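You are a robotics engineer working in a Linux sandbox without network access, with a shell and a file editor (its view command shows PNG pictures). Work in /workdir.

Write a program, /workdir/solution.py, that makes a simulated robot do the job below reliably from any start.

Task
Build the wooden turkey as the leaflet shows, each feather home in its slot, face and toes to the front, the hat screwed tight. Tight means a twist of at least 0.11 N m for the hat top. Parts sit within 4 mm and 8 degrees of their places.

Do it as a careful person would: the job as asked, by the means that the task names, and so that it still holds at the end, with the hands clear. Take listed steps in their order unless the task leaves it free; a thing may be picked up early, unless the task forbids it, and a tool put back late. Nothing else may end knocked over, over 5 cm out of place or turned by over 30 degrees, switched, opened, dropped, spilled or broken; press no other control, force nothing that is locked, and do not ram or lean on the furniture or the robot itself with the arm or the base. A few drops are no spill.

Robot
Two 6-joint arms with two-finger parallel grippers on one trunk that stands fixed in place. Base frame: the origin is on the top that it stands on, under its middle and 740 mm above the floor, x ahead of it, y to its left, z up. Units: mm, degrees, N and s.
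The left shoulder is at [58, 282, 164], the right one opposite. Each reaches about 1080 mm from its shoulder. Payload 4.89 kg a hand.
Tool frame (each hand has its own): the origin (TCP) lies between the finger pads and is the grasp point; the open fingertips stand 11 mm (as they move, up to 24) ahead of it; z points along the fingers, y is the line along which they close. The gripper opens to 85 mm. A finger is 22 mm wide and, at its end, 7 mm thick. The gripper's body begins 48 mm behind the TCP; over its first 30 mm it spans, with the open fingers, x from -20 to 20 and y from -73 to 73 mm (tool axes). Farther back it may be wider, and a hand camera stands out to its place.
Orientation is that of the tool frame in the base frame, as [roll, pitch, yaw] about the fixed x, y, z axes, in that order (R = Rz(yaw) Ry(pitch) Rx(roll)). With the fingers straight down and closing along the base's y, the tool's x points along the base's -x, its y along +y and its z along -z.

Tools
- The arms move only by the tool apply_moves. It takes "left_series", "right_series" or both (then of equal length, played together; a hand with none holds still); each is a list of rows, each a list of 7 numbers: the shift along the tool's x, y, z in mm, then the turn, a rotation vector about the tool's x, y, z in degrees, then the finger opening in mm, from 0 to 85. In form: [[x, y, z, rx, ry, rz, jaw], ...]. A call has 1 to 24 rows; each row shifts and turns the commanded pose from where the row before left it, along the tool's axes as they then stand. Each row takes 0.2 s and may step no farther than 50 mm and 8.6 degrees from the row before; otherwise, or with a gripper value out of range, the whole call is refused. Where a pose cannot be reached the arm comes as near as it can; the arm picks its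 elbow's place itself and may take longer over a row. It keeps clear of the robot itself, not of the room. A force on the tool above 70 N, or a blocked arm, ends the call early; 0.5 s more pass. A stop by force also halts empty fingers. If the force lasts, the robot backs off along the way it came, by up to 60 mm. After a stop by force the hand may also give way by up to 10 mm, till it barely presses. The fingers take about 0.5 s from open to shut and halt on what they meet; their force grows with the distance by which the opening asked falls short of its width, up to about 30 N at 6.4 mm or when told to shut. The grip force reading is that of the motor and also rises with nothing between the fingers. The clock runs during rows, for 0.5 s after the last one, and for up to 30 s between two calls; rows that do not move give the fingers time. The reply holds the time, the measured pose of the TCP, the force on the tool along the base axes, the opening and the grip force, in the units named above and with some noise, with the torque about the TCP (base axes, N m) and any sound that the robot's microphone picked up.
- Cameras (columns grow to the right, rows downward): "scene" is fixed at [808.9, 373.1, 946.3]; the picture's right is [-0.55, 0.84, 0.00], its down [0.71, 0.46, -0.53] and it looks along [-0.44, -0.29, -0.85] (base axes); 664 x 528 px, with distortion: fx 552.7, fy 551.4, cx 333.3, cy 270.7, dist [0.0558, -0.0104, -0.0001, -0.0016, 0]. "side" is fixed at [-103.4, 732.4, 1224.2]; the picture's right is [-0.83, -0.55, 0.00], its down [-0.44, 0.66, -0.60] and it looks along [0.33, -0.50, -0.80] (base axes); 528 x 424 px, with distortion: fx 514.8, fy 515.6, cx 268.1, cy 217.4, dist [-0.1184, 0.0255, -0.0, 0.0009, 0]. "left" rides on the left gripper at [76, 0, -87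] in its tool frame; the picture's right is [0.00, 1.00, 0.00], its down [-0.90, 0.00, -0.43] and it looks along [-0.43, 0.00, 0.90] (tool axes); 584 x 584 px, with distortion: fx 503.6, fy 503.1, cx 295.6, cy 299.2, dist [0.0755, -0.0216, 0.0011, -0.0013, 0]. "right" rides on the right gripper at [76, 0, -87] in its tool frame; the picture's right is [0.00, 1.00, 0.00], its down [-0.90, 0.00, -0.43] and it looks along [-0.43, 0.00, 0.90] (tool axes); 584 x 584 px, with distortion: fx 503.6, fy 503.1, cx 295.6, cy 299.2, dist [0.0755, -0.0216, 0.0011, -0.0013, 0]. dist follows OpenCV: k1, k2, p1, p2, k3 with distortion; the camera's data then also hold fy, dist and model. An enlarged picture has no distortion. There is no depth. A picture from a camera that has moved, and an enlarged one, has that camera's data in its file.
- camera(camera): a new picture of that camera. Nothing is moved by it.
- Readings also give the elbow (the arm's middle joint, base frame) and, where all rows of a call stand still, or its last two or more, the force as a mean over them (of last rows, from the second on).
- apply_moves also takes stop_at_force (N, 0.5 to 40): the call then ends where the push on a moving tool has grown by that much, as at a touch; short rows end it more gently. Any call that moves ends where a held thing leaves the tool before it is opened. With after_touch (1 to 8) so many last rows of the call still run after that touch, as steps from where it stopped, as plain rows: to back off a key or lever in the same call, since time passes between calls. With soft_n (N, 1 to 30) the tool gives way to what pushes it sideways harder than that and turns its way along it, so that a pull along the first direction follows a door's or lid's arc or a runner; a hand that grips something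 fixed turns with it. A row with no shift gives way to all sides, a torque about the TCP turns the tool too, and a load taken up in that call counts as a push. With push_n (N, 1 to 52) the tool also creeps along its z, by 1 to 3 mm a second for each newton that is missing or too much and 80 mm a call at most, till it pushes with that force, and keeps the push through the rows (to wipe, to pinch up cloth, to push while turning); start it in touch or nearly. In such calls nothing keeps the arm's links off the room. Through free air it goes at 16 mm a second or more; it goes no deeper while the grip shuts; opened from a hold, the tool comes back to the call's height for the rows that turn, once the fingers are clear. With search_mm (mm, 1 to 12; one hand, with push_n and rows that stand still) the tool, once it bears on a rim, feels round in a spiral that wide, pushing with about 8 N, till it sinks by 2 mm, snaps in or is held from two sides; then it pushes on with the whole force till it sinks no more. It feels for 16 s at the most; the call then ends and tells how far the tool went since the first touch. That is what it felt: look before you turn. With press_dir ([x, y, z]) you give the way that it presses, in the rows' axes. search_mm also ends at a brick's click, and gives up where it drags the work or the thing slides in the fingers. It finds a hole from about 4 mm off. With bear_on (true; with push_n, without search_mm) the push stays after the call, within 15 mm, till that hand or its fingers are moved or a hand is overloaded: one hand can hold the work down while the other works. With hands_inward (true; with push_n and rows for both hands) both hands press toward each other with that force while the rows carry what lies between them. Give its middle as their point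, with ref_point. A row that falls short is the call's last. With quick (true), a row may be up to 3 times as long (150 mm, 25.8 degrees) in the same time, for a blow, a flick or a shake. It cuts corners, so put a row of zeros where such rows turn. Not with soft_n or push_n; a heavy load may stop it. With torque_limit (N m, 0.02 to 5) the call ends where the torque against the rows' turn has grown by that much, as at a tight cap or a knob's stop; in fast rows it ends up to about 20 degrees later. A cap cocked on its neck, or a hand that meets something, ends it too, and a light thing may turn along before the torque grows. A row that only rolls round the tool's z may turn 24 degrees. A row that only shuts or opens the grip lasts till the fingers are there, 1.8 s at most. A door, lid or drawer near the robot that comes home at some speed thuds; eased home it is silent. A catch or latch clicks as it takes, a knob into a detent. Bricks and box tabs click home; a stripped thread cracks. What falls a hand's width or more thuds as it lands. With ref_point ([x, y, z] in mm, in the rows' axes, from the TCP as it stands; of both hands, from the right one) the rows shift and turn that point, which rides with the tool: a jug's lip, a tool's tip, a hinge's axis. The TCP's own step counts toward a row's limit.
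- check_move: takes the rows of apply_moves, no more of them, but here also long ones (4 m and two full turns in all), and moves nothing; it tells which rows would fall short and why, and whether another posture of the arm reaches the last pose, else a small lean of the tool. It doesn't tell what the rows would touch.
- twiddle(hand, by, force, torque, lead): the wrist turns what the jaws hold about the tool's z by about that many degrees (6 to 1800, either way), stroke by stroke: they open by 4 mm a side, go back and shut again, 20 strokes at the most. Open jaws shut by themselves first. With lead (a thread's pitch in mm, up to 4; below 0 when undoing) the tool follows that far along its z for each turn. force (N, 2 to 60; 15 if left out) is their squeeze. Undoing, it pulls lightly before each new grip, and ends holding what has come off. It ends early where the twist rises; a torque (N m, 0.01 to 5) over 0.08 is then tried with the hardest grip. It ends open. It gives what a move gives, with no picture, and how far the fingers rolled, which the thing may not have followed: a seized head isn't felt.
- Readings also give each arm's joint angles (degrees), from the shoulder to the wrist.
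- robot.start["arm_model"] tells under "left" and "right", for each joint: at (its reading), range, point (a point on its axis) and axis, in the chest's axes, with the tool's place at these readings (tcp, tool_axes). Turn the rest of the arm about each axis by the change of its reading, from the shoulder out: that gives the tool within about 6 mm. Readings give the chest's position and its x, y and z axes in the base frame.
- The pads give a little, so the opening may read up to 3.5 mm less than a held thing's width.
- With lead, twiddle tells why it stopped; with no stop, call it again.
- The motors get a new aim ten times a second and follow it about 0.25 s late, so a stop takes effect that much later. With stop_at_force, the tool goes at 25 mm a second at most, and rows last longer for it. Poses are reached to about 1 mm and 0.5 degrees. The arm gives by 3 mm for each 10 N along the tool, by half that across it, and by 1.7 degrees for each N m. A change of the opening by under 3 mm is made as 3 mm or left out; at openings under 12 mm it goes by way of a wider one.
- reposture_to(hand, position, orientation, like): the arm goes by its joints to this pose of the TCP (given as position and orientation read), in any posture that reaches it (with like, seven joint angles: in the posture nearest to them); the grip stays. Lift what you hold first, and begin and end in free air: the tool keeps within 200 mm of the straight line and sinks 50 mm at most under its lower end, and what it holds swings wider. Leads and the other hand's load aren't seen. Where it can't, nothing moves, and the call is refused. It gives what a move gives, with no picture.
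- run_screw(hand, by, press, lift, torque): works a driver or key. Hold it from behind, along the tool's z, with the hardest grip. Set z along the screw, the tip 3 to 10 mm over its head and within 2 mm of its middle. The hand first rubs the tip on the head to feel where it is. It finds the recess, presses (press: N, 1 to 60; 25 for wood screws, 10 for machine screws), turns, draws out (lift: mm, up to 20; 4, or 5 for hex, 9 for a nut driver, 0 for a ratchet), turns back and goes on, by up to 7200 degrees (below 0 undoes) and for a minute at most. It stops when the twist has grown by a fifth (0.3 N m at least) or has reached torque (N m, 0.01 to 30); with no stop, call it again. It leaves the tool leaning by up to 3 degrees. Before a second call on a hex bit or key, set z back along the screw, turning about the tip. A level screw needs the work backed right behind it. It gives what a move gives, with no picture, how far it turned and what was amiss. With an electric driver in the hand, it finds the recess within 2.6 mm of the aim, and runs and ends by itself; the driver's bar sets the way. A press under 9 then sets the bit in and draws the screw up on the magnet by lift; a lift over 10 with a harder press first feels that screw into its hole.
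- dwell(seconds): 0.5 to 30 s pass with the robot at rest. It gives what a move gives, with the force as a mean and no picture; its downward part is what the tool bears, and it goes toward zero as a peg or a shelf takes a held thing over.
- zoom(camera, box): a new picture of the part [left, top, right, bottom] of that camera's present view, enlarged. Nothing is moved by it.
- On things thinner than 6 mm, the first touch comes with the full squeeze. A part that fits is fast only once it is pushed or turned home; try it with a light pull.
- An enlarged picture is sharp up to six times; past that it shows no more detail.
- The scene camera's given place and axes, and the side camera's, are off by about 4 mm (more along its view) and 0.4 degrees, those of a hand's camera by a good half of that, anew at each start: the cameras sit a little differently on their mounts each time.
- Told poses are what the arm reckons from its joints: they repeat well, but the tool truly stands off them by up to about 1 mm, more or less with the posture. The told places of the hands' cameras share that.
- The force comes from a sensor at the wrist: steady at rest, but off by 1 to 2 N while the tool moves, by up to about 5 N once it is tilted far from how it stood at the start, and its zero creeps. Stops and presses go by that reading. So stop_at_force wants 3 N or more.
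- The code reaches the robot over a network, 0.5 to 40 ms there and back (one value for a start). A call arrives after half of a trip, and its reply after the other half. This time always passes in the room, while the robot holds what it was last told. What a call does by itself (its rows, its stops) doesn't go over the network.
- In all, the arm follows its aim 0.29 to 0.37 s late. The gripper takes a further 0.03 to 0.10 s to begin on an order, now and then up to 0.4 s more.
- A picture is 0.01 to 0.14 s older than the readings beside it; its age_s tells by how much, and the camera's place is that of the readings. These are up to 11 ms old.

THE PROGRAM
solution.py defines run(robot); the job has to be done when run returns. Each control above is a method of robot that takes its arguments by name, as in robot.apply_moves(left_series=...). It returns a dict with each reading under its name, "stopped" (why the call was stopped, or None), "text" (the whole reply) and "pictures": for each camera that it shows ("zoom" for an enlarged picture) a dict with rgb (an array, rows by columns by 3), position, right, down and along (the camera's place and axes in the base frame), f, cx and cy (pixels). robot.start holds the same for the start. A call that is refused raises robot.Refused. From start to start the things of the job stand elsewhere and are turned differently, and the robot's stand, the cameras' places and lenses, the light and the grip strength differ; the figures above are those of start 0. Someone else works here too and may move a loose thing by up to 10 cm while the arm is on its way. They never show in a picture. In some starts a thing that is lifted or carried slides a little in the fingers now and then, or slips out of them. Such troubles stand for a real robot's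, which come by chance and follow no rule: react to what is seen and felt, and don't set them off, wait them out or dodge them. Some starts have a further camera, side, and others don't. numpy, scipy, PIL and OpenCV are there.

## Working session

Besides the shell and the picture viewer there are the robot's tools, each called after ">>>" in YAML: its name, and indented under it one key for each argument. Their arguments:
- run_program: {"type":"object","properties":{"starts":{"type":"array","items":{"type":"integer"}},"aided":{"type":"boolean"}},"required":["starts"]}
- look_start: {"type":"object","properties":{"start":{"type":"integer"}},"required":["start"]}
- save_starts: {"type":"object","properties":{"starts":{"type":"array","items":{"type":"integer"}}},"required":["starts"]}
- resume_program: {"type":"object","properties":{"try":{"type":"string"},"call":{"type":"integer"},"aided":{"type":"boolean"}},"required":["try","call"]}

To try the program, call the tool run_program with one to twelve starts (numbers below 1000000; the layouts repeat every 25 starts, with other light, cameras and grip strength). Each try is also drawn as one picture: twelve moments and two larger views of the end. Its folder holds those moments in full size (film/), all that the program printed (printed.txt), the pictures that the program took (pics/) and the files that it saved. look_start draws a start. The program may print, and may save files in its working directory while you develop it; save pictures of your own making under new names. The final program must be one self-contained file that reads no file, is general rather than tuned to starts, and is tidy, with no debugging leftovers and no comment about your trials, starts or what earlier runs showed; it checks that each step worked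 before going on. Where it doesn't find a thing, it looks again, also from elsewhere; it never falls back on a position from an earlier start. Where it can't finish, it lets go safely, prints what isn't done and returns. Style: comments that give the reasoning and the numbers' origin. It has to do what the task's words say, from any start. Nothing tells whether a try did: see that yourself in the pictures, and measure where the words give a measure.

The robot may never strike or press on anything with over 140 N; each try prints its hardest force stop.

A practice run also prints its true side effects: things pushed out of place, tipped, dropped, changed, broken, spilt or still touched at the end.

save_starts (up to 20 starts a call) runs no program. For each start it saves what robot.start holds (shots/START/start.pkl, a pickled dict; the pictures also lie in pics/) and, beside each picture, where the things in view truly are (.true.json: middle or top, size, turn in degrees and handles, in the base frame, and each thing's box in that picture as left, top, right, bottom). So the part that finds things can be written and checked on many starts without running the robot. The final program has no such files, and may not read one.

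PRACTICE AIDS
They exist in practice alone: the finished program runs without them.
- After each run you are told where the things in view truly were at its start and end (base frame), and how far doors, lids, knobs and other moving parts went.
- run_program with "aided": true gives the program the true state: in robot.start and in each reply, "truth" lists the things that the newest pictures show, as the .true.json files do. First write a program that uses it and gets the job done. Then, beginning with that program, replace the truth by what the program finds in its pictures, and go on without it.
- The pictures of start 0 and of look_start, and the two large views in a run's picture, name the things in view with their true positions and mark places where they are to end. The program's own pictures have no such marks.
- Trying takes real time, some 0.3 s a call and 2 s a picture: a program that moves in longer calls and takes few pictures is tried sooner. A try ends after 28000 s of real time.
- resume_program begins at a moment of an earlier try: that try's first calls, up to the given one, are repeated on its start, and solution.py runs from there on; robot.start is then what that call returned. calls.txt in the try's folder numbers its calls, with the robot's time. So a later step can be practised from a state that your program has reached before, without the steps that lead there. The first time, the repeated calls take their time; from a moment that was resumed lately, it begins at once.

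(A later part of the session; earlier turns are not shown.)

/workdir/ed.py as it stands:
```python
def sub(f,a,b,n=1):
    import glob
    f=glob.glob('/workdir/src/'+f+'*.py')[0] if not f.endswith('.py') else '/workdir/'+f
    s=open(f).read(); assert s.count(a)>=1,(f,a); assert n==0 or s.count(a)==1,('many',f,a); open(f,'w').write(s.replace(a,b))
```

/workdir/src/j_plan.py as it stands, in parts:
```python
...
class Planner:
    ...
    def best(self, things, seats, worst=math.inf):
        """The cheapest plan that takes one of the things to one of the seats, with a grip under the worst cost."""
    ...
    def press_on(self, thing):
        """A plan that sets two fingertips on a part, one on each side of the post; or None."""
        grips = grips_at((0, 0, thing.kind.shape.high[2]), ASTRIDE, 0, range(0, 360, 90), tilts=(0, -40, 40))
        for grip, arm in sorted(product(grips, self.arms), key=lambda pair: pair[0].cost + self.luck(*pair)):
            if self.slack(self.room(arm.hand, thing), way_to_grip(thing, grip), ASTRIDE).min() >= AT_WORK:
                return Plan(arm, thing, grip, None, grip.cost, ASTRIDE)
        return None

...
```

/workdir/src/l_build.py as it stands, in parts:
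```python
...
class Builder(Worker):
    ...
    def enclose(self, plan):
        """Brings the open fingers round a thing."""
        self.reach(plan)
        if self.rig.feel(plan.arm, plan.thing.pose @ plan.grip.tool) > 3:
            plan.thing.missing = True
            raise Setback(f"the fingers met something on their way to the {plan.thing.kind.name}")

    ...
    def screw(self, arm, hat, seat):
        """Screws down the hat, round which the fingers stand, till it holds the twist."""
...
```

```bash
cd /workdir && cat src/d_things.py src/g_clear.py; cat drop.py devlog.py lg.sh rs.sh mk.sh
```

```text
# ---------------------------------------------------------------- the kit
# All sizes were measured in enlarged pictures of the parts.

BASE_TOP, HUB_RADIUS, POST_Y, SHOULDER_TOP, STUD_TOP = 20.0, 70.0, -43.0, 142.0, 163.0
BACK_ROW, FRONT_ROW = 63.0, 27.0
QUILL, SLOT_DEPTH = 31.0, 22.0
RACK_TOP, RACK_FLOOR = 25.0, 7.0
HOLE = 10.8  # the square holes; the post is 10 mm wide
STAND_RIM = [(x, y, BASE_TOP / 2) for x, y in ((-110, -90), (110, -90), (110, 90), (-110, 90), (-110, -90))]


def slot_pose(row, angle):
    """A slot's mouth in the stand's frame (x across, y to the back); its z points out of it."""
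    return shift(0, row, BASE_TOP) @ turn(y=angle) @ shift(z=HUB_RADIUS)


def stand_shape():
    base = np.vstack([block((-110, 110), (-90, 90), (1.5, BASE_TOP - 1.5)),
                      block((-108.5, 108.5), (-88.5, 88.5), (0, BASE_TOP))])
    arc = [slot_pose(0, angle)[[0, 2], 3] for angle in range(-90, 91, 5)]
    post = block((-5, 5), (POST_Y - 5, POST_Y + 5), (BASE_TOP, SHOULDER_TOP))
    stud = lathed([(2.9, SHOULDER_TOP), (2.9, STUD_TOP - 1), (1.9, STUD_TOP)], 12) + [0, POST_Y, 0]
    slots = [opening(slot_pose(row, angle) @ shift(z=-0.1), 10.4, 8.4)
             for row, last in ((BACK_ROW, 54), (FRONT_ROW, 45)) for angle in range(-last, last + 1, 18)]
    return Shape([base, slab(arc, 1, (13, 77)), post, stud], slots, pitch=3.0)


def feather_shape(length, width):
    """Its origin is the quill's tip, z runs up the feather and y through it."""
    blade = [(5 + (width / 2 - 5) * wide if wide > 0 else 2, QUILL + (length - QUILL) * up)
             for up, wide in ((0.16, 0.32), (0.4, 0.71), (0.55, 0.91), (0.71, 1), (0.81, 0.96),
                              (0.9, 0.68), (0.97, 0.27), (1, 0))]
    quill = [(3.5, 0), (5, 1.5), (5, QUILL)]
    return Shape([slab(mirrored(half), 1, (-4, 4)) for half in (blade + quill[2:], quill)])


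def rack_shape(length, places):
    holes = [opening(shift(x, y, RACK_TOP), 11, 9) for x, y in places]
    return Shape([block((-length / 2, length / 2), (-52, 52), (0, RACK_TOP))], holes, pitch=3.0)


def square_holes(height, under=0.0):
    return [opening(shift(z=height), HOLE, HOLE), opening(shift(z=under) @ turn(x=180), HOLE, HOLE)]


# The parts for the post have their origin on the hole's axis in their lowest face, and
# their front toward -y, as they sit on the stand.

def feet_shape():
    pieces = [mirrored([(20, 16), (27, -12), (27.3, -16)])]
    for side in (-1, 1):
        pieces += [[(side * x, y) for x, y in piece] for piece in (
            [(12, -16), (27.3, -16), (28.3, -28), (10.5, -29)], [(23, -28), (28.3, -28), (28.8, -36.5)],
            [(16, -28.7), (23, -28.3), (20, -42.5)], [(10.5, -29), (16, -28.7), (9.2, -39.5)])]
    return Shape([slab(piece, 2, (0, 10)) for piece in pieces], square_holes(10), pitch=1.5)


def wings_shape():
    outline = mirrored([(14, 48), (24, 36), (27, 20), (20, 0)])
    plates = [slab(outline, 0, (side * 31, side * 39)) for side in (-1, 1)]
    return Shape([block((-31, 31), (-14, 14), (40, 48))] + plates, square_holes(48, 40))


def head_shape():
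    beak = apply(shift(0, -18, 17) @ turn(x=90), lathed([(5.7, 0), (0.6, 15)], 8))
    eyes = [apply(shift(side * 7.7, -18, 26) @ turn(x=90), lathed([(4.4, -0.5), (4.4, 1.5), (2.5, 3.3)], 8))
            for side in (-1, 1)]
    return Shape([lathed(barrel(21, 12, 36)), beak] + eyes, square_holes(36), pitch=1.5)


def on_card(spots):
    """Points of a card's print (to the right of its middle, up from its foot); it leans by 30."""
    return np.array([(up / 2, -right, 2 + 0.866 * up) for right, up in spots])


def card_shape(width, height):
    face = on_card([(right, up) for right in (-width / 2, width / 2) for up in (0, height)])
    return Shape([np.vstack([face, face + [2, 0, -1]])], pitch=6.0)


# Colours are logarithms relative to the grey table top: brightness, red over green and green
# over blue. They are means over many pictures, in which the table stands for white.
COLOURS = {
    "oak": (-0.68, 0.40, 0.54), "pine": (-0.50, 0.23, 0.37), "brown": (-0.79, 0.29, 0.20),
    "dark brown": (-0.90, 0.18, 0.11), "black": (-1.08, 0.01, -0.02), "white": (0.08, 0.03, 0.03),
    "table": (0, 0, 0), "hole": (-1.2, 0.03, 0.05), "beak": (-0.45, 0.16, 0.62), "feet": (-0.54, 0.65, 0.65),
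    "paper": (0.12, 0.02, 0.03), "printed oak": (-1.0, 0.37, 0.31), "printed pine": (-0.25, 0.19, 0.22),
    "red": (-0.65, 0.90, 0.08), "orange": (-0.41, 0.62, 0.58), "yellow": (-0.30, 0.20, 1.03),
    "green": (-0.62, -0.42, 0.48), "purple": (-0.55, 0.35, -0.53), "cream": (0.08, 0.05, 0.12),
    "blue": (-0.57, -0.28, -0.47)}


@dataclass(eq=False)
class Kind:
    """What a thing looks like."""
    name: str
    shape: Shape
    patches: list  # (colour, points that show it); the first one leads the search
    blob: tuple  # radii of a disc that this colour fills and of a ring that it leaves free
    period: int = 360  # it looks the same again after this turn about its z
    bulk: Shape = None  # the room that it takes, where that differs from its shape
    falls: tuple = (np.eye(4),)  # the turns in which it may come to lie on the table

    @property
    def rests(self):
        corners = np.vstack(self.shape.corners)
        return [shift(z=-apply(fall, corners)[:, 2].min()) @ fall for fall in self.falls]

    @property
    def colour(self):
        return self.patches[0][0]

    @property
    def leans(self):
        """A flat thing may also come to lie aslant, with one end on another thing."""
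        return np.min(self.shape.high - self.shape.low) <= 10


def plain_kind(name, shape, colour, blob, period=360, extra=()):
    return Kind(name, shape, [(colour, shape.inner_points())] + list(extra), blob, period)


def card_kind(name, width, height, patches, blob):
    shape = card_shape(width, height)
    margin = [(side * (width / 2 - 5), up) for side in (-1, 1) for up in range(15, height, 30)]
    foot = block((0, 0.62 * height), (-width / 2, width / 2), (0, 3))  # under its struts
    return Kind(name, shape, [(colour, on_card(spots)) for colour, spots in patches + [("paper", margin)]],
                blob, bulk=Shape([np.vstack([shape.corners[0], foot])], pitch=50.0))


LONG_PLACES = [(x, -32) for x in (-84, -28, 28, 84)] + [(x, 32) for x in (-56, 0, 56)]
SHORT_PLACES = [(x, -32) for x in (-60, -12, 36)] + [(x, 32) for x in (-36, 12, 60)]
LONG_SHAPE, SHORT_SHAPE = feather_shape(135, 36), feather_shape(88, 28)

STAND = plain_kind("stand", stand_shape(), "oak", (75, 150))
LONG_RACK = plain_kind("long rack", rack_shape(212, LONG_PLACES), "pine", (50, 120))
SHORT_RACK = plain_kind("short rack", rack_shape(164, SHORT_PLACES), "pine", (50, 100), 180)
LEAFLET = card_kind("leaflet", 420, 305, [
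    ("printed oak", [(right, up) for right in (126, 138, 172, 182) for up in (23, 35, 46)]),
    ("printed oak", [(-180, 203), (-150, 197), (-125, 207), (-140, 228), (20, 26), (60, 20), (80, 30)]),
    ("printed pine", [(-185, 105), (-120, 110), (-130, 122), (-90, 105), (20, 105)])], (16, 50))
COLOUR_CARD = card_kind("colour card", 300, 225, [
    ("oak", [(-45, 18), (45, 18), (0, 15), (0, 35), (0, 62), (-30, 48), (30, 48)]),
    ("red", [(-110, 98), (110, 98), (-97, 88), (97, 88)]), ("green", [(0, 145), (0, 165)]),
    ("yellow", [(-44, 152), (44, 152)]), ("blue", [(-15, 115), (15, 115)])], (20, 75))

FEET = plain_kind("feet", feet_shape(), "feet", (20, 42))
BODY = plain_kind("body", Shape([lathed(barrel(29, 18, 56))], square_holes(56)), "brown", (23, 40), 90)
WINGS = plain_kind("wings", wings_shape(), "dark brown", (22, 55), 180)
COLLAR = Kind("collar", Shape([lathed([(14.4, 0), (16, 2), (16, 12), (14.4, 14)])], square_holes(14), 1.5),
              [("hole", ring(2, 14, 4)), ("white", ring(11, 14, 12))], (4, 11), 90)
HEAD = plain_kind("head", head_shape(), "brown", (16, 31),
                  extra=[("beak", np.array([(0, -24, 17), (0, -27, 17)]))])
BRIM = plain_kind("brim", Shape([lathed([(26, 0), (26, 8)])], [(ring(4.3, 8, 12), Z), (ring(4.3, 0, 12), -Z)]),
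                  "black", (22, 33), 1)
HAT = Kind("hat", Shape([lathed([(16, 0), (16, 9.7), (13.6, 26.8), (12.6, 27.8)])], pitch=1.5),
           [("black", lathed([(9, 16), (9, 24), (3, 22)], 8))], (11, 25), 1)
ON_SIDE, ON_HEAD = turn(x=90), turn(x=180)
BODY.falls += (ON_SIDE,)
COLLAR.falls += (ON_SIDE,)
WINGS.falls += ON_HEAD, turn(y=90), turn(x=101), turn(x=130)  # the last two: on the plates' rims
HEAD.falls += ON_HEAD, *(ON_SIDE @ turn(z=roll) for roll in range(50, 311, 37))  # it rolls till its beak touches
HAT.falls += ON_HEAD, ON_SIDE
RACK_PLACES = {LONG_RACK: LONG_PLACES, SHORT_RACK: SHORT_PLACES}


def fan(size, shape, colours):
    # A feather has some 3 mm of play at its top, so the gripper may brush it.
    core = Shape([solid * [0.85, 0.1, 0.965] for solid in shape.corners], pitch=50.0)
    kinds = {colour: Kind(f"{size} {colour} feather", shape, [(colour, shape.inner_points())], (11, 42), 180,
                          core, (np.eye(4), ON_SIDE)) for colour in colours}
    return [kinds[colour] for colour in colours]


# Each rack's feathers from one end of their row to the other, as the colour card shows them.
FAN = {LONG_RACK: fan("long", LONG_SHAPE, ("red", "orange", "yellow", "green", "yellow", "orange", "red")),
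       SHORT_RACK: fan("short", SHORT_SHAPE, ("purple", "cream", "blue", "blue", "cream", "purple"))}
FEATHERS = FAN[LONG_RACK] + FAN[SHORT_RACK]


# ---------------------------------------------------------------- keeping clear

FAR = 30.0  # distances are not reckoned beyond this
ON_THE_WAY = (16.0, 6.0)  # kept free between places, as the arm lags; the less only where it must be
AT_WORK = 1.5  # kept free on the slow, straight way to a grip or a seat
LEVERS = np.radians([750, 750, 550, 350, 350, 150])  # mm of the hand for a degree of each joint
# Beyond the table's far edge stand chairs, whose backs come as near as x = 750 and as high as z = 285.
CHAIRS = (Shape([block((740, 1200), (-900, 900), (-50, 290))], pitch=500.0), np.eye(4))
# An idle arm stands upright with its hand high, turned to wherever it is out of the way.
PARKED = [np.array([heading, lean, 50.0 - lean, 90.0, 90.0, 0.0])
          for lean in (-5.0, -25.0) for heading in (0, -25, 25, -50, 50, -75, 75, -100, 100)]
SHOULDER_SWEEP = np.vstack([arm_balls(hand, [[heading, 0, 90, 90, 90, 0] for heading in range(-100, 101, 5)])[0][:, 4]
                            for hand in HANDS])


def robot_balls(hand, joints):
    """Balls round an arm and its hand, as wide as the robot keeps off itself, and the tool's poses."""
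    balls, tools = arm_balls(hand, joints)
    return np.concatenate([balls + PADDING, hand_balls(tools)], 1), tools


def ball_gap(a, b):
    """The least distance between two sets of balls, for each posture."""
    squares = (np.sum(a[..., :3] ** 2, -1)[..., None] + np.sum(b[..., :3] ** 2, -1)[..., None, :]
               - 2 * a[..., :3] @ b[..., :3].swapaxes(-1, -2))
    return (np.sqrt(abs(squares)) - a[..., 3, None] - b[..., None, :, 3]).min((-1, -2))


@lru_cache(None)
def shape_lumps(shape):
    return lumped(surface_points(shape.corners, 8.0))


class Room:
    """All that one arm has to keep clear of: things as (shape, pose), and the robot itself."""

    def __init__(self, hand, obstacles, idle_joints=None):
        self.hand = hand
        self.shapes, poses = zip(CHAIRS, *obstacles)
        self.backs = np.array([inv(pose) for pose in poses])
        self.lows, self.highs = (np.array([getattr(shape, end) for shape in self.shapes])[:, None]
                                 for end in ("low", "high"))
        self.fixed = np.vstack([MAST, PEDESTALS[other(hand)]])
        if idle_joints is not None:
            self.fixed = np.vstack([self.fixed, robot_balls(other(hand), idle_joints)[0][0]])

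    def slack(self, joints, lumps, load=NO_LUMPS):
        """For each posture, the least distance to anything.

        lumps are the gripper's surface and load the held thing's, both in the tool frame."""
        balls, tools = robot_balls(self.hand, joints)
        lumps = np.vstack([load, lumps])
        middles = lumps.mean(1)
        bounds = with_radii(placed(tools, middles), np.linalg.norm(lumps - middles[:, None], axis=2).max(1))
        balls = np.concatenate([balls, bounds[:, :len(load)]], 1)
        own = [ball_gap(balls, self.fixed), ball_gap(balls[:, WRIST_BALL - 5:], PEDESTALS[self.hand]),
               ball_gap(balls[:, WRIST_BALL + 5:], balls[:, :ELBOW_BALL]),
               ball_gap(balls[:, HAND_BALL:], balls[:, ELBOW_BALL:WRIST_BALL])]
        links = balls[:, :HAND_BALL] - PADDING + [0, 0, 0, 5]
        lowest = (tools[:, 2, :3] @ lumps.reshape(-1, 3).T).min(1) + tools[:, 2, 3]
        # The fingertips may come right down to the table.
        slack = np.min([lowest + AT_WORK, (links[..., 2] - links[..., 3]).min(1), np.min(own, 0) - SELF_MARGIN], 0)
        slack = np.minimum(slack, np.minimum(4 * (wrist_ahead(joints) - LEAST_AHEAD), FAR))
        # Only what comes near a thing's bounding box is looked at closely.
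        bounds = np.concatenate([bounds, links], 1)
        local = placed(self.backs, bounds[..., :3].reshape(-1, 3))
        boxed = np.linalg.norm(local - np.clip(local, self.lows, self.highs), axis=2) - bounds[..., 3].ravel()
        boxed = boxed.reshape(-1, *bounds.shape[:2])
        for index in np.argsort(boxed.min((1, 2))):
            shape, back = self.shapes[index], self.backs[index]
            posture, ball = np.nonzero(boxed[index] < slack[:, None])
            if len(ball):
                near = bounds[posture, ball]
                distance = shape.distance(apply(back, near[:, :3])) - near[:, 3]
                fine = (ball < len(lumps)) & (distance < slack[posture])
                poses = back @ tools[posture[fine]]
                points = lumps[ball[fine]] @ poses[:, :3, :3].swapaxes(1, 2) + poses[:, None, :3, 3]
                distance[fine] = shape.distance(points).min(1)
                np.minimum.at(slack, posture, distance)
        return slack


def travel(change):
    """Roughly how far the hand goes for a change of the joints."""
    return np.linalg.norm(change * LEVERS, axis=-1)


def route(room, start, goal, lumps, load, margin, spreads):
    """Postures from start to goal with ways between them that are free by the margin, or None.

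    It is the shortest way over a set of way points, which grows by random ones for each of the spreads
    (degrees); only the legs of the way that is shortest so far are checked."""
    ends = np.array([start, goal])
    at_ends = room.slack(ends, lumps, load)
    if at_ends[1] < 0:
        return None

    def is_free(postures):
        # Near an end that lies in a tight place, the margin grows from what it is there.
        need = (at_ends - 1 + (margin / 50) ** 2 * travel(postures[:, None] - ends)).min(1)
        return room.slack(postures, lumps, load) >= np.minimum(need, margin)

    def leg_is_free(a, b):
        postures = np.linspace(a, b, 2 + int(travel(b - a) / 14))
        return all(is_free(postures[first::4]).all() for first in (2, 0, 1, 3) if first < len(postures))

    tools = forward(room.hand, ends)[1]
    fresh = [inverse(room.hand, shift(z=up) @ tool) for tool in tools for up in (50, 110, 200, 320)]
    fresh += [inverse(room.hand, tool @ shift(z=-back)) for tool in tools for back in (60, 140)]
    fresh = [posture for posture in fresh if posture is not None]
    nodes, known, dice = ends, {}, np.random.default_rng(0)
    for spread in spreads:
        fresh += [np.r_[a[0], b[1:]] for a in ends for b in (*ends, PARKED[0], (a + PARKED[0]) / 2)]
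        fresh += list(start + np.outer(dice.uniform(-0.1, 1.1, 30), goal - start)
                      + dice.normal([0, -0.6, -0.4, 0, 0, 0], 1, (30, 6)) * spread)
        fresh = np.unique(np.clip(fresh, JOINT_LOW, JOINT_HIGH), axis=0)
        nodes, fresh = np.vstack([nodes, fresh[is_free(fresh)]]), []
        costs = travel(nodes[:, None] - nodes) + 60  # each halt costs some time
        for (a, b), free in known.items():
            costs[a, b] = costs[a, b] if free else 0
        for _ in range(120):
            before = dijkstra(costs, indices=1, return_predecessors=True)[1]
            way = [0]
            while before[way[-1]] >= 0:
                way.append(before[way[-1]])
            if way == [0]:
                break
            for a, b in zip(way, way[1:]):
                if (a, b) not in known:
                    known[a, b] = known[b, a] = leg_is_free(nodes[a], nodes[b])
                if not known[a, b]:
                    costs[a, b] = costs[b, a] = 0
                    break
            else:
                return nodes[way]
    return None

# dev: lets things drop now and then
_pick=Builder.pick
def pick(self,plan):
    _pick(self,plan); a=plan.arm; r=G.setdefault('dice',np.random.default_rng(int(abs(self.scene.stand.pose[0,3]*100)))); done=G.setdefault('dropped',set())
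    if plan.thing in done or r.random()>DROP_P: return
    done.add(plan.thing)
    for k in range(20):
        d=turn(z=r.uniform(0,360))[:3,0]*r.uniform(10,28); up=r.uniform(0,30)
        poses=[shift(*(d*k+[0,0,up*min(k,1)]))@a.pose for k in range(1,5)]; q=postures_for(a.hand,poses)
        if q is not None and self.has_room(a,q).all(): break
    rows=[[*map(float,step_between(p0,p1)),0. if k<2 else 85.] for k,(p0,p1) in enumerate(zip([a.pose]+poses,poses))]
    self.rig.call('apply_moves',**{a.hand+'_series':rows}); self.rig.set_jaw(a,0)
    raise Setback('DEV DROP of the '+plan.thing.kind.name)
Builder.pick=pick
DROP_P=0.25


# ======== dev logging
import pickle,time as _time,traceback,sys
np.set_printoptions(precision=1,suppress=True,linewidth=200)
G={'n':0,'calls':0,'t':0,'B':None,'cpu':_time.process_time(),'f':open('log.txt','w'),'base':0}
def log(*a): print(f"[{G['calls']} {G['t']:.0f}s]",*a,file=G['f'],flush=True)
_print=print
def print(*a,**k):
    if 'file' not in k: log('SAY',*a); a=(f"[{G['calls']}]",)+a
    _print(*a,**k)
_call=Rig.call
def call(self,control,**kw):
    r=_call(self,control,**kw); G['calls']+=1; G['t']=r.get('time',G['t']); G['last']=r
    if 'left_position' in r:
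        ex=[l for l in r['text'].split('\n') if l.strip() and not l.startswith(('left_','right_','chest','time','head','truth')) and 'joints allow' not in l]
        ex=[l.replace('the force on the tool changed by as much as was asked','TOUCH').replace('; the commanded pose is now the measured one','')[:300] for l in ex]
        if ex and control not in('camera','zoom') and not(len(ex)==1 and 'TOUCH' in ex[0]): log('  !',control,' | '.join(ex))
    if r.get('truth'): G['truth']=r['truth']
    return r
Rig.call=call
def state(B):
    T=B.scene.things
    ref=lambda c: None if c is None else c.hand if isinstance(c,Arm) else T.index(c)
    return dict(things=[(t.kind.name,t.local,ref(t.carrier),t.built,t.missing) for t in T],fallen=[t.fallen for t in T],region=B.scene.region,surveys=B.surveys,
      votes={T.index(k):v for k,v in B.scene.votes.items()},
      arms={a.hand:dict(pose=a.pose,joints=a.joints,width=a.width,jaw=a.jaw,lens=a.lens,mount=a.mount,white=a.white,load=ref(a.load),load_width=a.load_width,tries=a.tries,unsure=a.unsure,way_out=a.way_out) for a in B.arms})
def restore(B,s):
    T=B.scene.things; K={t.kind.name:t.kind for t in T}
    ref=lambda c: None if c is None else B.rig.arms[c] if isinstance(c,str) else T[c]
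    for t,(n,l,c,b,m) in zip(T,s['things']): t.kind,t.local,t.carrier,t.built,t.missing=K[n],l,ref(c),b,m
    for t,f in zip(T,s.get('fallen',())): t.fallen=f
    B.scene.region,B.surveys=s['region'],s['surveys']; B.scene.votes={T[k]:v for k,v in s['votes'].items()}
    for a in B.arms:
        a.__dict__.update({k:v for k,v in s['arms'][a.hand].items() if k not in('pose','joints','width','aim','camera')}); a.load=ref(a.load)
        if 'whites' in s: a.white=s['whites'][a.hand]
_look=Rig.look
def look(self,arm,points=None,masked=True):
    v=_look(self,arm,points,masked); v.n=G['calls']; B=G['B']
    d=dict(rgb=cv2.imencode('.jpg',v.rgb,[1,96])[1],f=v.f,centre=v.centre,pose=v.pose,white=v.white,depth=cv2.imencode('.png',np.clip(v.depth,0,65535).astype(np.uint16))[1],hand=arm.hand,tool=arm.pose,width=arm.width,zoom=points is not None,
           things=[(t.kind.name,t.pose,'arm' if isinstance(t.carrier,Arm) else t.carrier and t.carrier.kind.name,t.built) for t in B.scene.known()],truth=G.get('truth'),state=state(B))
    pickle.dump(d,open(f'view{v.n:04d}.pkl','wb')); return v
Rig.look=look
def wrap(cls,name,show):
    f=getattr(cls,name)
    def g(self,*a,**k):
        pre=show(self,a,None,True)
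        r=f(self,*a,**k); s=show(self,a,r,pre)
        if s: log(s)
        return r
    setattr(cls,name,g)
def P3(T): return f"({T[0,3]:.0f},{T[1,3]:.0f},{T[2,3]:.0f};{yaw_of(T):.0f}"+(f" up{T[2,2]:.2f})" if T[2,2]<.99 else ")")
wrap(Scene,'search',lambda s,a,r,p: None if p is True else f" search {a[0].kind.name} {r.match:.2f} {P3(r.pose) if r.pose is not None else ''} views {len(a[1])}")
_scored=Scene.scored
def scored(self,thing,fit,views):
    r=_scored(self,thing,fit,views); G['score']=f'{fit.match:.2f} n{fit.count:.0f} s{r.match:.2f}'; return r
Scene.scored=scored
_fit_pose=fit_pose
def fit_pose(shape,pose,views,doubt,screens=(),reach=4.0,finest=0.25,frame=None):
    r=_fit_pose(shape,pose,views,doubt,screens,reach,finest,frame)
    c=sys._getframe(1); c=c.f_back if c.f_code.co_name=='<genexpr>' else c
    if c.f_code.co_name in('sight','show') and (frame is not None or c.f_code.co_name=='show' or gap(pose,r.pose)[0]>1.5):
        F=pose if frame is None else frame
        log(f"  {c.f_code.co_name} {'thing' if frame is not None else 'other'} {r.match:.2f} n{r.count:.0f}",step_between(F,r.pose@inv(pose)@F),f'tip {gap(pose,r.pose)[0]:.1f}')
    return r
wrap(Scene,'follow',lambda s,a,r,p: a[0].pose if p is True else f"  follow {a[0].kind.name} {r} {G['score']} {step_between(p,a[0].pose)[[0,1,5]]}")
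wrap(Scene,'in_seat',lambda s,a,r,p: None if p is True else f"  in seat {a[0].kind.name} {r.match:.2f} n{r.count:.0f} {step_between(a[1][0],r.pose)}")
wrap(Builder,'show',lambda s,a,r,p: a[0].load.local if p is True else f"  SHOWN {step_between(np.eye(4),a[0].load.local@inv(p))}")
wrap(Builder,'sink',lambda s,a,r,p: None if p is True else f"  sink {a[1].name} to {a[2]:.0f}: {r:.1f}")
wrap(Builder,'look_for',lambda s,a,r,p: log('LOOK FOR',a[0].kind.name) if p is True else f"  looked: missing {a[0].missing} {P3(a[0].pose) if a[0].base.local is not None else ''}")
wrap(Rig,'feel',lambda s,a,r,p: None if p is True else f"  feel short {r:.1f} F {a[0].force}")
wrap(Rig,'holds_twist',lambda s,a,r,p: None if p is True else f"  holds twist {r}")
wrap(Rig,'set_jaw',lambda s,a,r,p: a[0].twist if p is True else f"  jaw {a[1]:.0f} -> {a[0].width} twist before {p:.2f}")
wrap(Worker,'way',lambda s,a,r,p: _time.process_time() if p is True else (f"  way {a[0].hand} {None if r is None else len(r)} {_time.process_time()-p:.1f}s" if r is None or len(r)>3 else None))
_reach=Builder.reach
def reach(self,plan):
    log('PICK',plan.thing.kind.name,plan.arm.hand,P3(plan.thing.pose),f"for {plan.seat and plan.seat.name} grip cost {plan.grip.cost:.1f} w {plan.grip.width} open {plan.opening} cpu {_time.process_time()-G['cpu']:.0f}"); return _reach(self,plan)
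Builder.reach=reach
_advance=Builder.advance
def advance(self,whim):
    pickle.dump(state(self),open(f"state{G['calls']:04d}.pkl",'wb')); return _advance(self,whim)
Builder.advance=advance
_init=Builder.__init__
def init(self,robot):
    _init(self,robot); G['B']=self
    if 'RESUME' in globals():
        restore(self,pickle.loads(RESUME[1])); G['calls']=RESUME[0]
Builder.__init__=init
wrap(Rig,'calibrate',lambda s,a,r,p: None if p is True else f" lens {a[0].hand} {step_between(np.eye(4),a[0].lens)}")
wrap(Scene,'search_fallen',lambda s,a,r,p: None if p is True else f" FALLEN {a[0].kind.name} {r.match:.2f} {P3(r.pose) if r.pose is not None else ''} views {len(a[1])}")
wrap(Builder,'slide',lambda s,a,r,p: a[0].thing.pose if p is True else f"  SLID wanted {step_between(p,a[0].seat.at(0))[[0,1,5]]} got {step_between(p,a[0].thing.pose)[[0,1,5]]}")
#!/bin/bash
# lg.sh RUN[_startS] [from] [to]: the log between two calls
r=$1; case $r in *_*) d=$(printf %03d ${r%_*})_start${r#*_};; *) d=$(printf %03d $r)_*;; esac
awk -v a=${2:-0} -v b=${3:-99999} '{n=substr($1,2)+0} n>=a && n<=b' /workdir/runs/$d/log.txt | cut -c1-${W:-200}
#!/bin/bash
# rs.sh RUN[_S] CALL [extras]: solution that resumes from the state saved at that call
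cd /workdir; r=$1; case $r in *_*) d=$(printf %03d ${r%_*})_start${r#*_};; *) d=$(printf %03d $r)_*;; esac
f=$(ls runs/$d/state$(printf %04d $2).pkl) || exit 1
python3 -c "print('RESUME=($2,%r)'%open('$f','rb').read())" > /tmp/resume.py; shift; shift; ./mk.sh /tmp/resume.py devlog.py "$@"
#!/bin/bash
cd /workdir; cat src/*.py "$@" > solution.py; python3 -m pyflakes solution.py 2>/dev/null | head; python3 -c "import ast;ast.parse(open('solution.py').read())"
```

```bash
cd /workdir && W=170 ./lg.sh 28_1 150 240 | grep -v "follow\|jaw" | head -60; echo ------; W=170 ./lg.sh 28_4 100 135 | grep -v "follow\|jaw"; echo -----; W=170 ./lg.sh 28_11 125 160 | grep -v "follow\|jaw"
```

```text
[150 273s]   feel short 4.1 F [ 0.1 -0.6  0.6]
[150 273s]   sink long orange feather in slot 6 to 0: 0.1
[154 276s]   in seat long orange feather 0.72 n248 [-0.4 -0.3  0.1  0.1 -1.7  0.1]
[154 276s] PICK long yellow feather left (394,262,7;-87) for long yellow feather in slot 3 grip cost 0.0 w 8 open 28 cpu 79
[156 280s]   in seat long yellow feather 0.59 n77 [-0.9  0.5  0.5  0.1  0.7 -0.3]
[159 284s]   feel short 0.5 F [0.4 0.  0. ]
[164 289s]   sight thing 0.77 n143 [-0.6  0.2 -0.   0.2 -0.   0.2] tip 0.7
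[167 290s]   sight thing 0.78 n143 [ 0.1 -0.2  0.   0.1 -0.  -0.2] tip 0.4
[169 293s]   feel short 26.6 F [ 0.5 -0.1  0.9]
[169 293s]   sink long yellow feather in slot 3 to 0: 22.6
[169 293s] SAY Trying again: the long yellow feather did not go in.
[173 302s]   show other 0.47 n128 [ 0.5 -0.   0.5  0.  -0.   0. ] tip 0.7
[173 302s]   SHOWN [-0.8 -0.   1.3 -0.  -0.  -0. ]
[176 304s]   sight thing 0.91 n144 [-0.  -0.  -0.   0.   0.   0.1] tip 0.1
[179 306s]   sight thing 0.87 n144 [-0.4  0.1 -0.   0.   0.   0.1] tip 0.4
[181 309s]   feel short 3.3 F [0.2 0.1 0.7]
[181 309s]   sink long yellow feather in slot 3 to 0: -0.7
[185 312s]   in seat long yellow feather 0.56 n162 [ 0.1  0.3 -0.8 -0.1  2.1  0. ]
[185 312s] PICK long yellow feather left (391,318,7;-87) for long yellow feather in slot 5 grip cost 0.0 w 8 open 28 cpu 82
[187 316s]   in seat long yellow feather 0.62 n75 [ 0.2 -0.1 -1.5  0.1 -0.4 -0.1]
[190 320s]   feel short 1.0 F [0.6 0.3 0. ]
[196 329s]   sight thing 0.77 n143 [-0.3 -0.   0.   0.4  0.   0.1] tip 0.9
[199 330s]   sight thing 0.80 n146 [ 0.6 -0.1  0.   0.   0.  -0.1] tip 0.7
[201 334s]   feel short 5.4 F [ 0.5 -0.8  0.7]
[202 335s]   feel short 5.4 F [ 0.1 -0.5  1.2]
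[202 335s]   sink long yellow feather in slot 5 to 0: 1.4
[206 337s]   in seat long yellow feather 0.61 n139 [ 0.1 -0.7 -2.3  0.   0.7 -0.1]
[206 337s] PICK long green feather right (330,286,7;-87) for long green feather in slot 4 grip cost 0.0 w 8 open 28 cpu 85
[209 348s]   in seat long green feather 0.43 n71 [ 0.3 -0.2  0.  -0.2  1.3  0.4]
[212 352s]   feel short 0.7 F [-0.3  0.2  0.7]
[217 358s]   sight thing 0.45 n149 [ 1.4 -0.2  0.  -0.2  0.  -0. ] tip 1.5
[220 359s]   sight thing 0.45 n148 [ 0.5 -0.2 -0.   0.  -0.  -0.1] tip 0.5
[222 362s]   feel short 26.8 F [-0.4  0.2  1.2]
[222 362s]   sink long green feather in slot 4 to 0: 22.8
[222 362s] SAY Trying again: the long green feather did not go in.
[226 368s]   show other 0.50 n129 [ 0.8  0.   0.3 -0.   0.  -0. ] tip 0.8
[226 368s]   SHOWN [ 7.4  0.   2.8  0.  -4.9 -0. ]
[230 374s]   sight thing 0.82 n125 [-0.1  0.1  0.   0.   0.1 -0. ] tip 0.1
[233 375s]   sight thing 0.82 n122 [-0.3  0.3 -0.  -0.1  0.1  0.2] tip 0.5
[235 379s]   feel short 2.6 F [-1.1  0.8  0.7]
[235 379s]   sink long green feather in slot 4 to 0: -1.5
[239 382s]   in seat long green feather 0.65 n136 [ 1.3 -0.2 -1.3 -0.4 -1.3  0.5]
[239 382s] PICK long red feather left (416,225,22;45 up0.01) for None grip cost 8.6 w 36.0 open 56 cpu 91
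------
[100 168s]   in seat long orange feather 0.56 n74 [-0.   0.1  1.7 -0.1 -0.6  0.2]
[103 172s]   feel short 0.4 F [-0.1 -0.4  0.8]
[105 175s]   way right None 0.4s
[105 175s]   way right None 0.5s
[109 183s]   sight thing 0.70 n156 [-0.9  0.3 -0.   0.  -0.1  0. ] tip 1.3
[112 185s]   sight thing 0.71 n152 [0.3 0.3 0.  0.1 0.  0.3] tip 0.4
[114 187s]   feel short 27.9 F [ 1.6 -1.   0.7]
[114 187s]   sink long orange feather in slot 6 to 0: 23.9
[114 187s] SAY Trying again: the long orange feather did not go in.
[118 196s]   show other 0.43 n128 [-0.2  0.  -0.8  0.   0.   0. ] tip 0.9
[118 196s]   SHOWN [ 2.2 -0.   3.2 -0.  -2.6 -0. ]
[118 196s]   way right None 0.4s
[118 196s]   way right None 0.5s
[122 204s]   sight thing 0.69 n143 [-1.2 -0.3  0.  -0.1  0.  -0.3] tip 1.1
[125 205s]   sight thing 0.72 n143 [-0.2  0.2  0.   0.1 -0.   0.2] tip 0.2
[127 209s]   feel short 6.5 F [ 5.  -0.1 -1.2]
[128 210s]   feel short 5.9 F [ 2.  -0.6  0.5]
[128 210s]   sink long orange feather in slot 6 to 0: 1.9
[132 213s]   in seat long orange feather 0.55 n143 [-1.2  0.3  3.8  0.5 -1.3  0.1]
[132 213s] PICK long yellow feather right (315,70,7;-104) for long yellow feather in slot 3 grip cost 0.0 w 8 open 28 cpu 31
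[135 222s]   in seat long yellow feather 0.65 n77 [-0.1  0.2 -1.8 -0.1 -0.4  0.1]
-----
[127 221s]   feel short 1.0 F [-0.3 -0.9 -0.6]
[132 232s]   show other 0.48 n128 [ 0.3  0.  -1.7  0.  -0.   0. ] tip 1.7
[132 232s]   SHOWN [ 1.3 -0.   2.4  0.  -5.   0. ]
[135 238s]  search stand 0.27 (300,118,-0;-90) views 1
[136 238s]   sight thing 0.63 n240 [-0.2 -0.1  0.  -0.2 -0.  -0.4] tip 0.5
[139 240s]   sight thing 0.72 n244 [ 0.4  0.1  0.   0.1 -0.   0.2] tip 0.3
[141 243s]   feel short 24.4 F [ 0.6  0.7 -1.3]
[141 243s]   sink long orange feather in slot 6 to 0: 20.5
[141 243s] SAY Trying again: the long orange feather did not go in.
[145 252s]   show other 0.48 n129 [ 0.4 -0.  -1.2  0.  -0.1  0. ] tip 1.2
[145 252s]   SHOWN [ 0.3 -0.   0.5  0.  -1.2  0. ]
[148 258s]  search stand 0.26 (301,118,-1;-90) views 1
[149 258s]   sight thing 0.71 n242 [ 0.2  0.2  0.   0.1 -0.1  0.1] tip 0.1
[152 260s]   sight thing 0.69 n243 [ 0.4  0.1 -0.   0.   0.   0.1] tip 0.5
[154 264s]   feel short 4.0 F [ 0.9 -0.1  0.3]
[154 264s]   sink long orange feather in slot 6 to 0: -0.0
[157 267s]  search stand 0.32 (300,118,-0;-90) views 1
[158 267s]   in seat long orange feather 0.70 n188 [ 0.  -0.1  1.3  0.3  1.2  0.5]
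[158 267s] PICK long yellow feather left (409,304,7;-89) for long yellow feather in slot 3 grip cost 0.0 w 8 open 28 cpu 62
[160 270s]   in seat long yellow feather 0.57 n73 [-0.   0.4  0.7  0.3  0.2 -0. ]
```

```bash
cd /workdir && python3 - <<'E'
from ed import sub
sub('l_', """            if thing.carrier and step[0].screwed and (plan := planner.best([thing], step)):
                self.enclose(plan)
                return self.screw(plan.arm, thing, step[0])
            if thing.carrier and self.presses < 2 and (plan := planner.press_on(thing)):""",
"""            if thing.carrier and step[0].screwed:
                if plan := planner.best([thing], step):
                    self.enclose(plan)
                    return self.screw(plan.arm, thing, step[0])
            elif thing.carrier and self.presses < 2 and (plan := planner.press_on(thing)):""")
E
./mk.sh devlog.py
```

```text
(no output)
```

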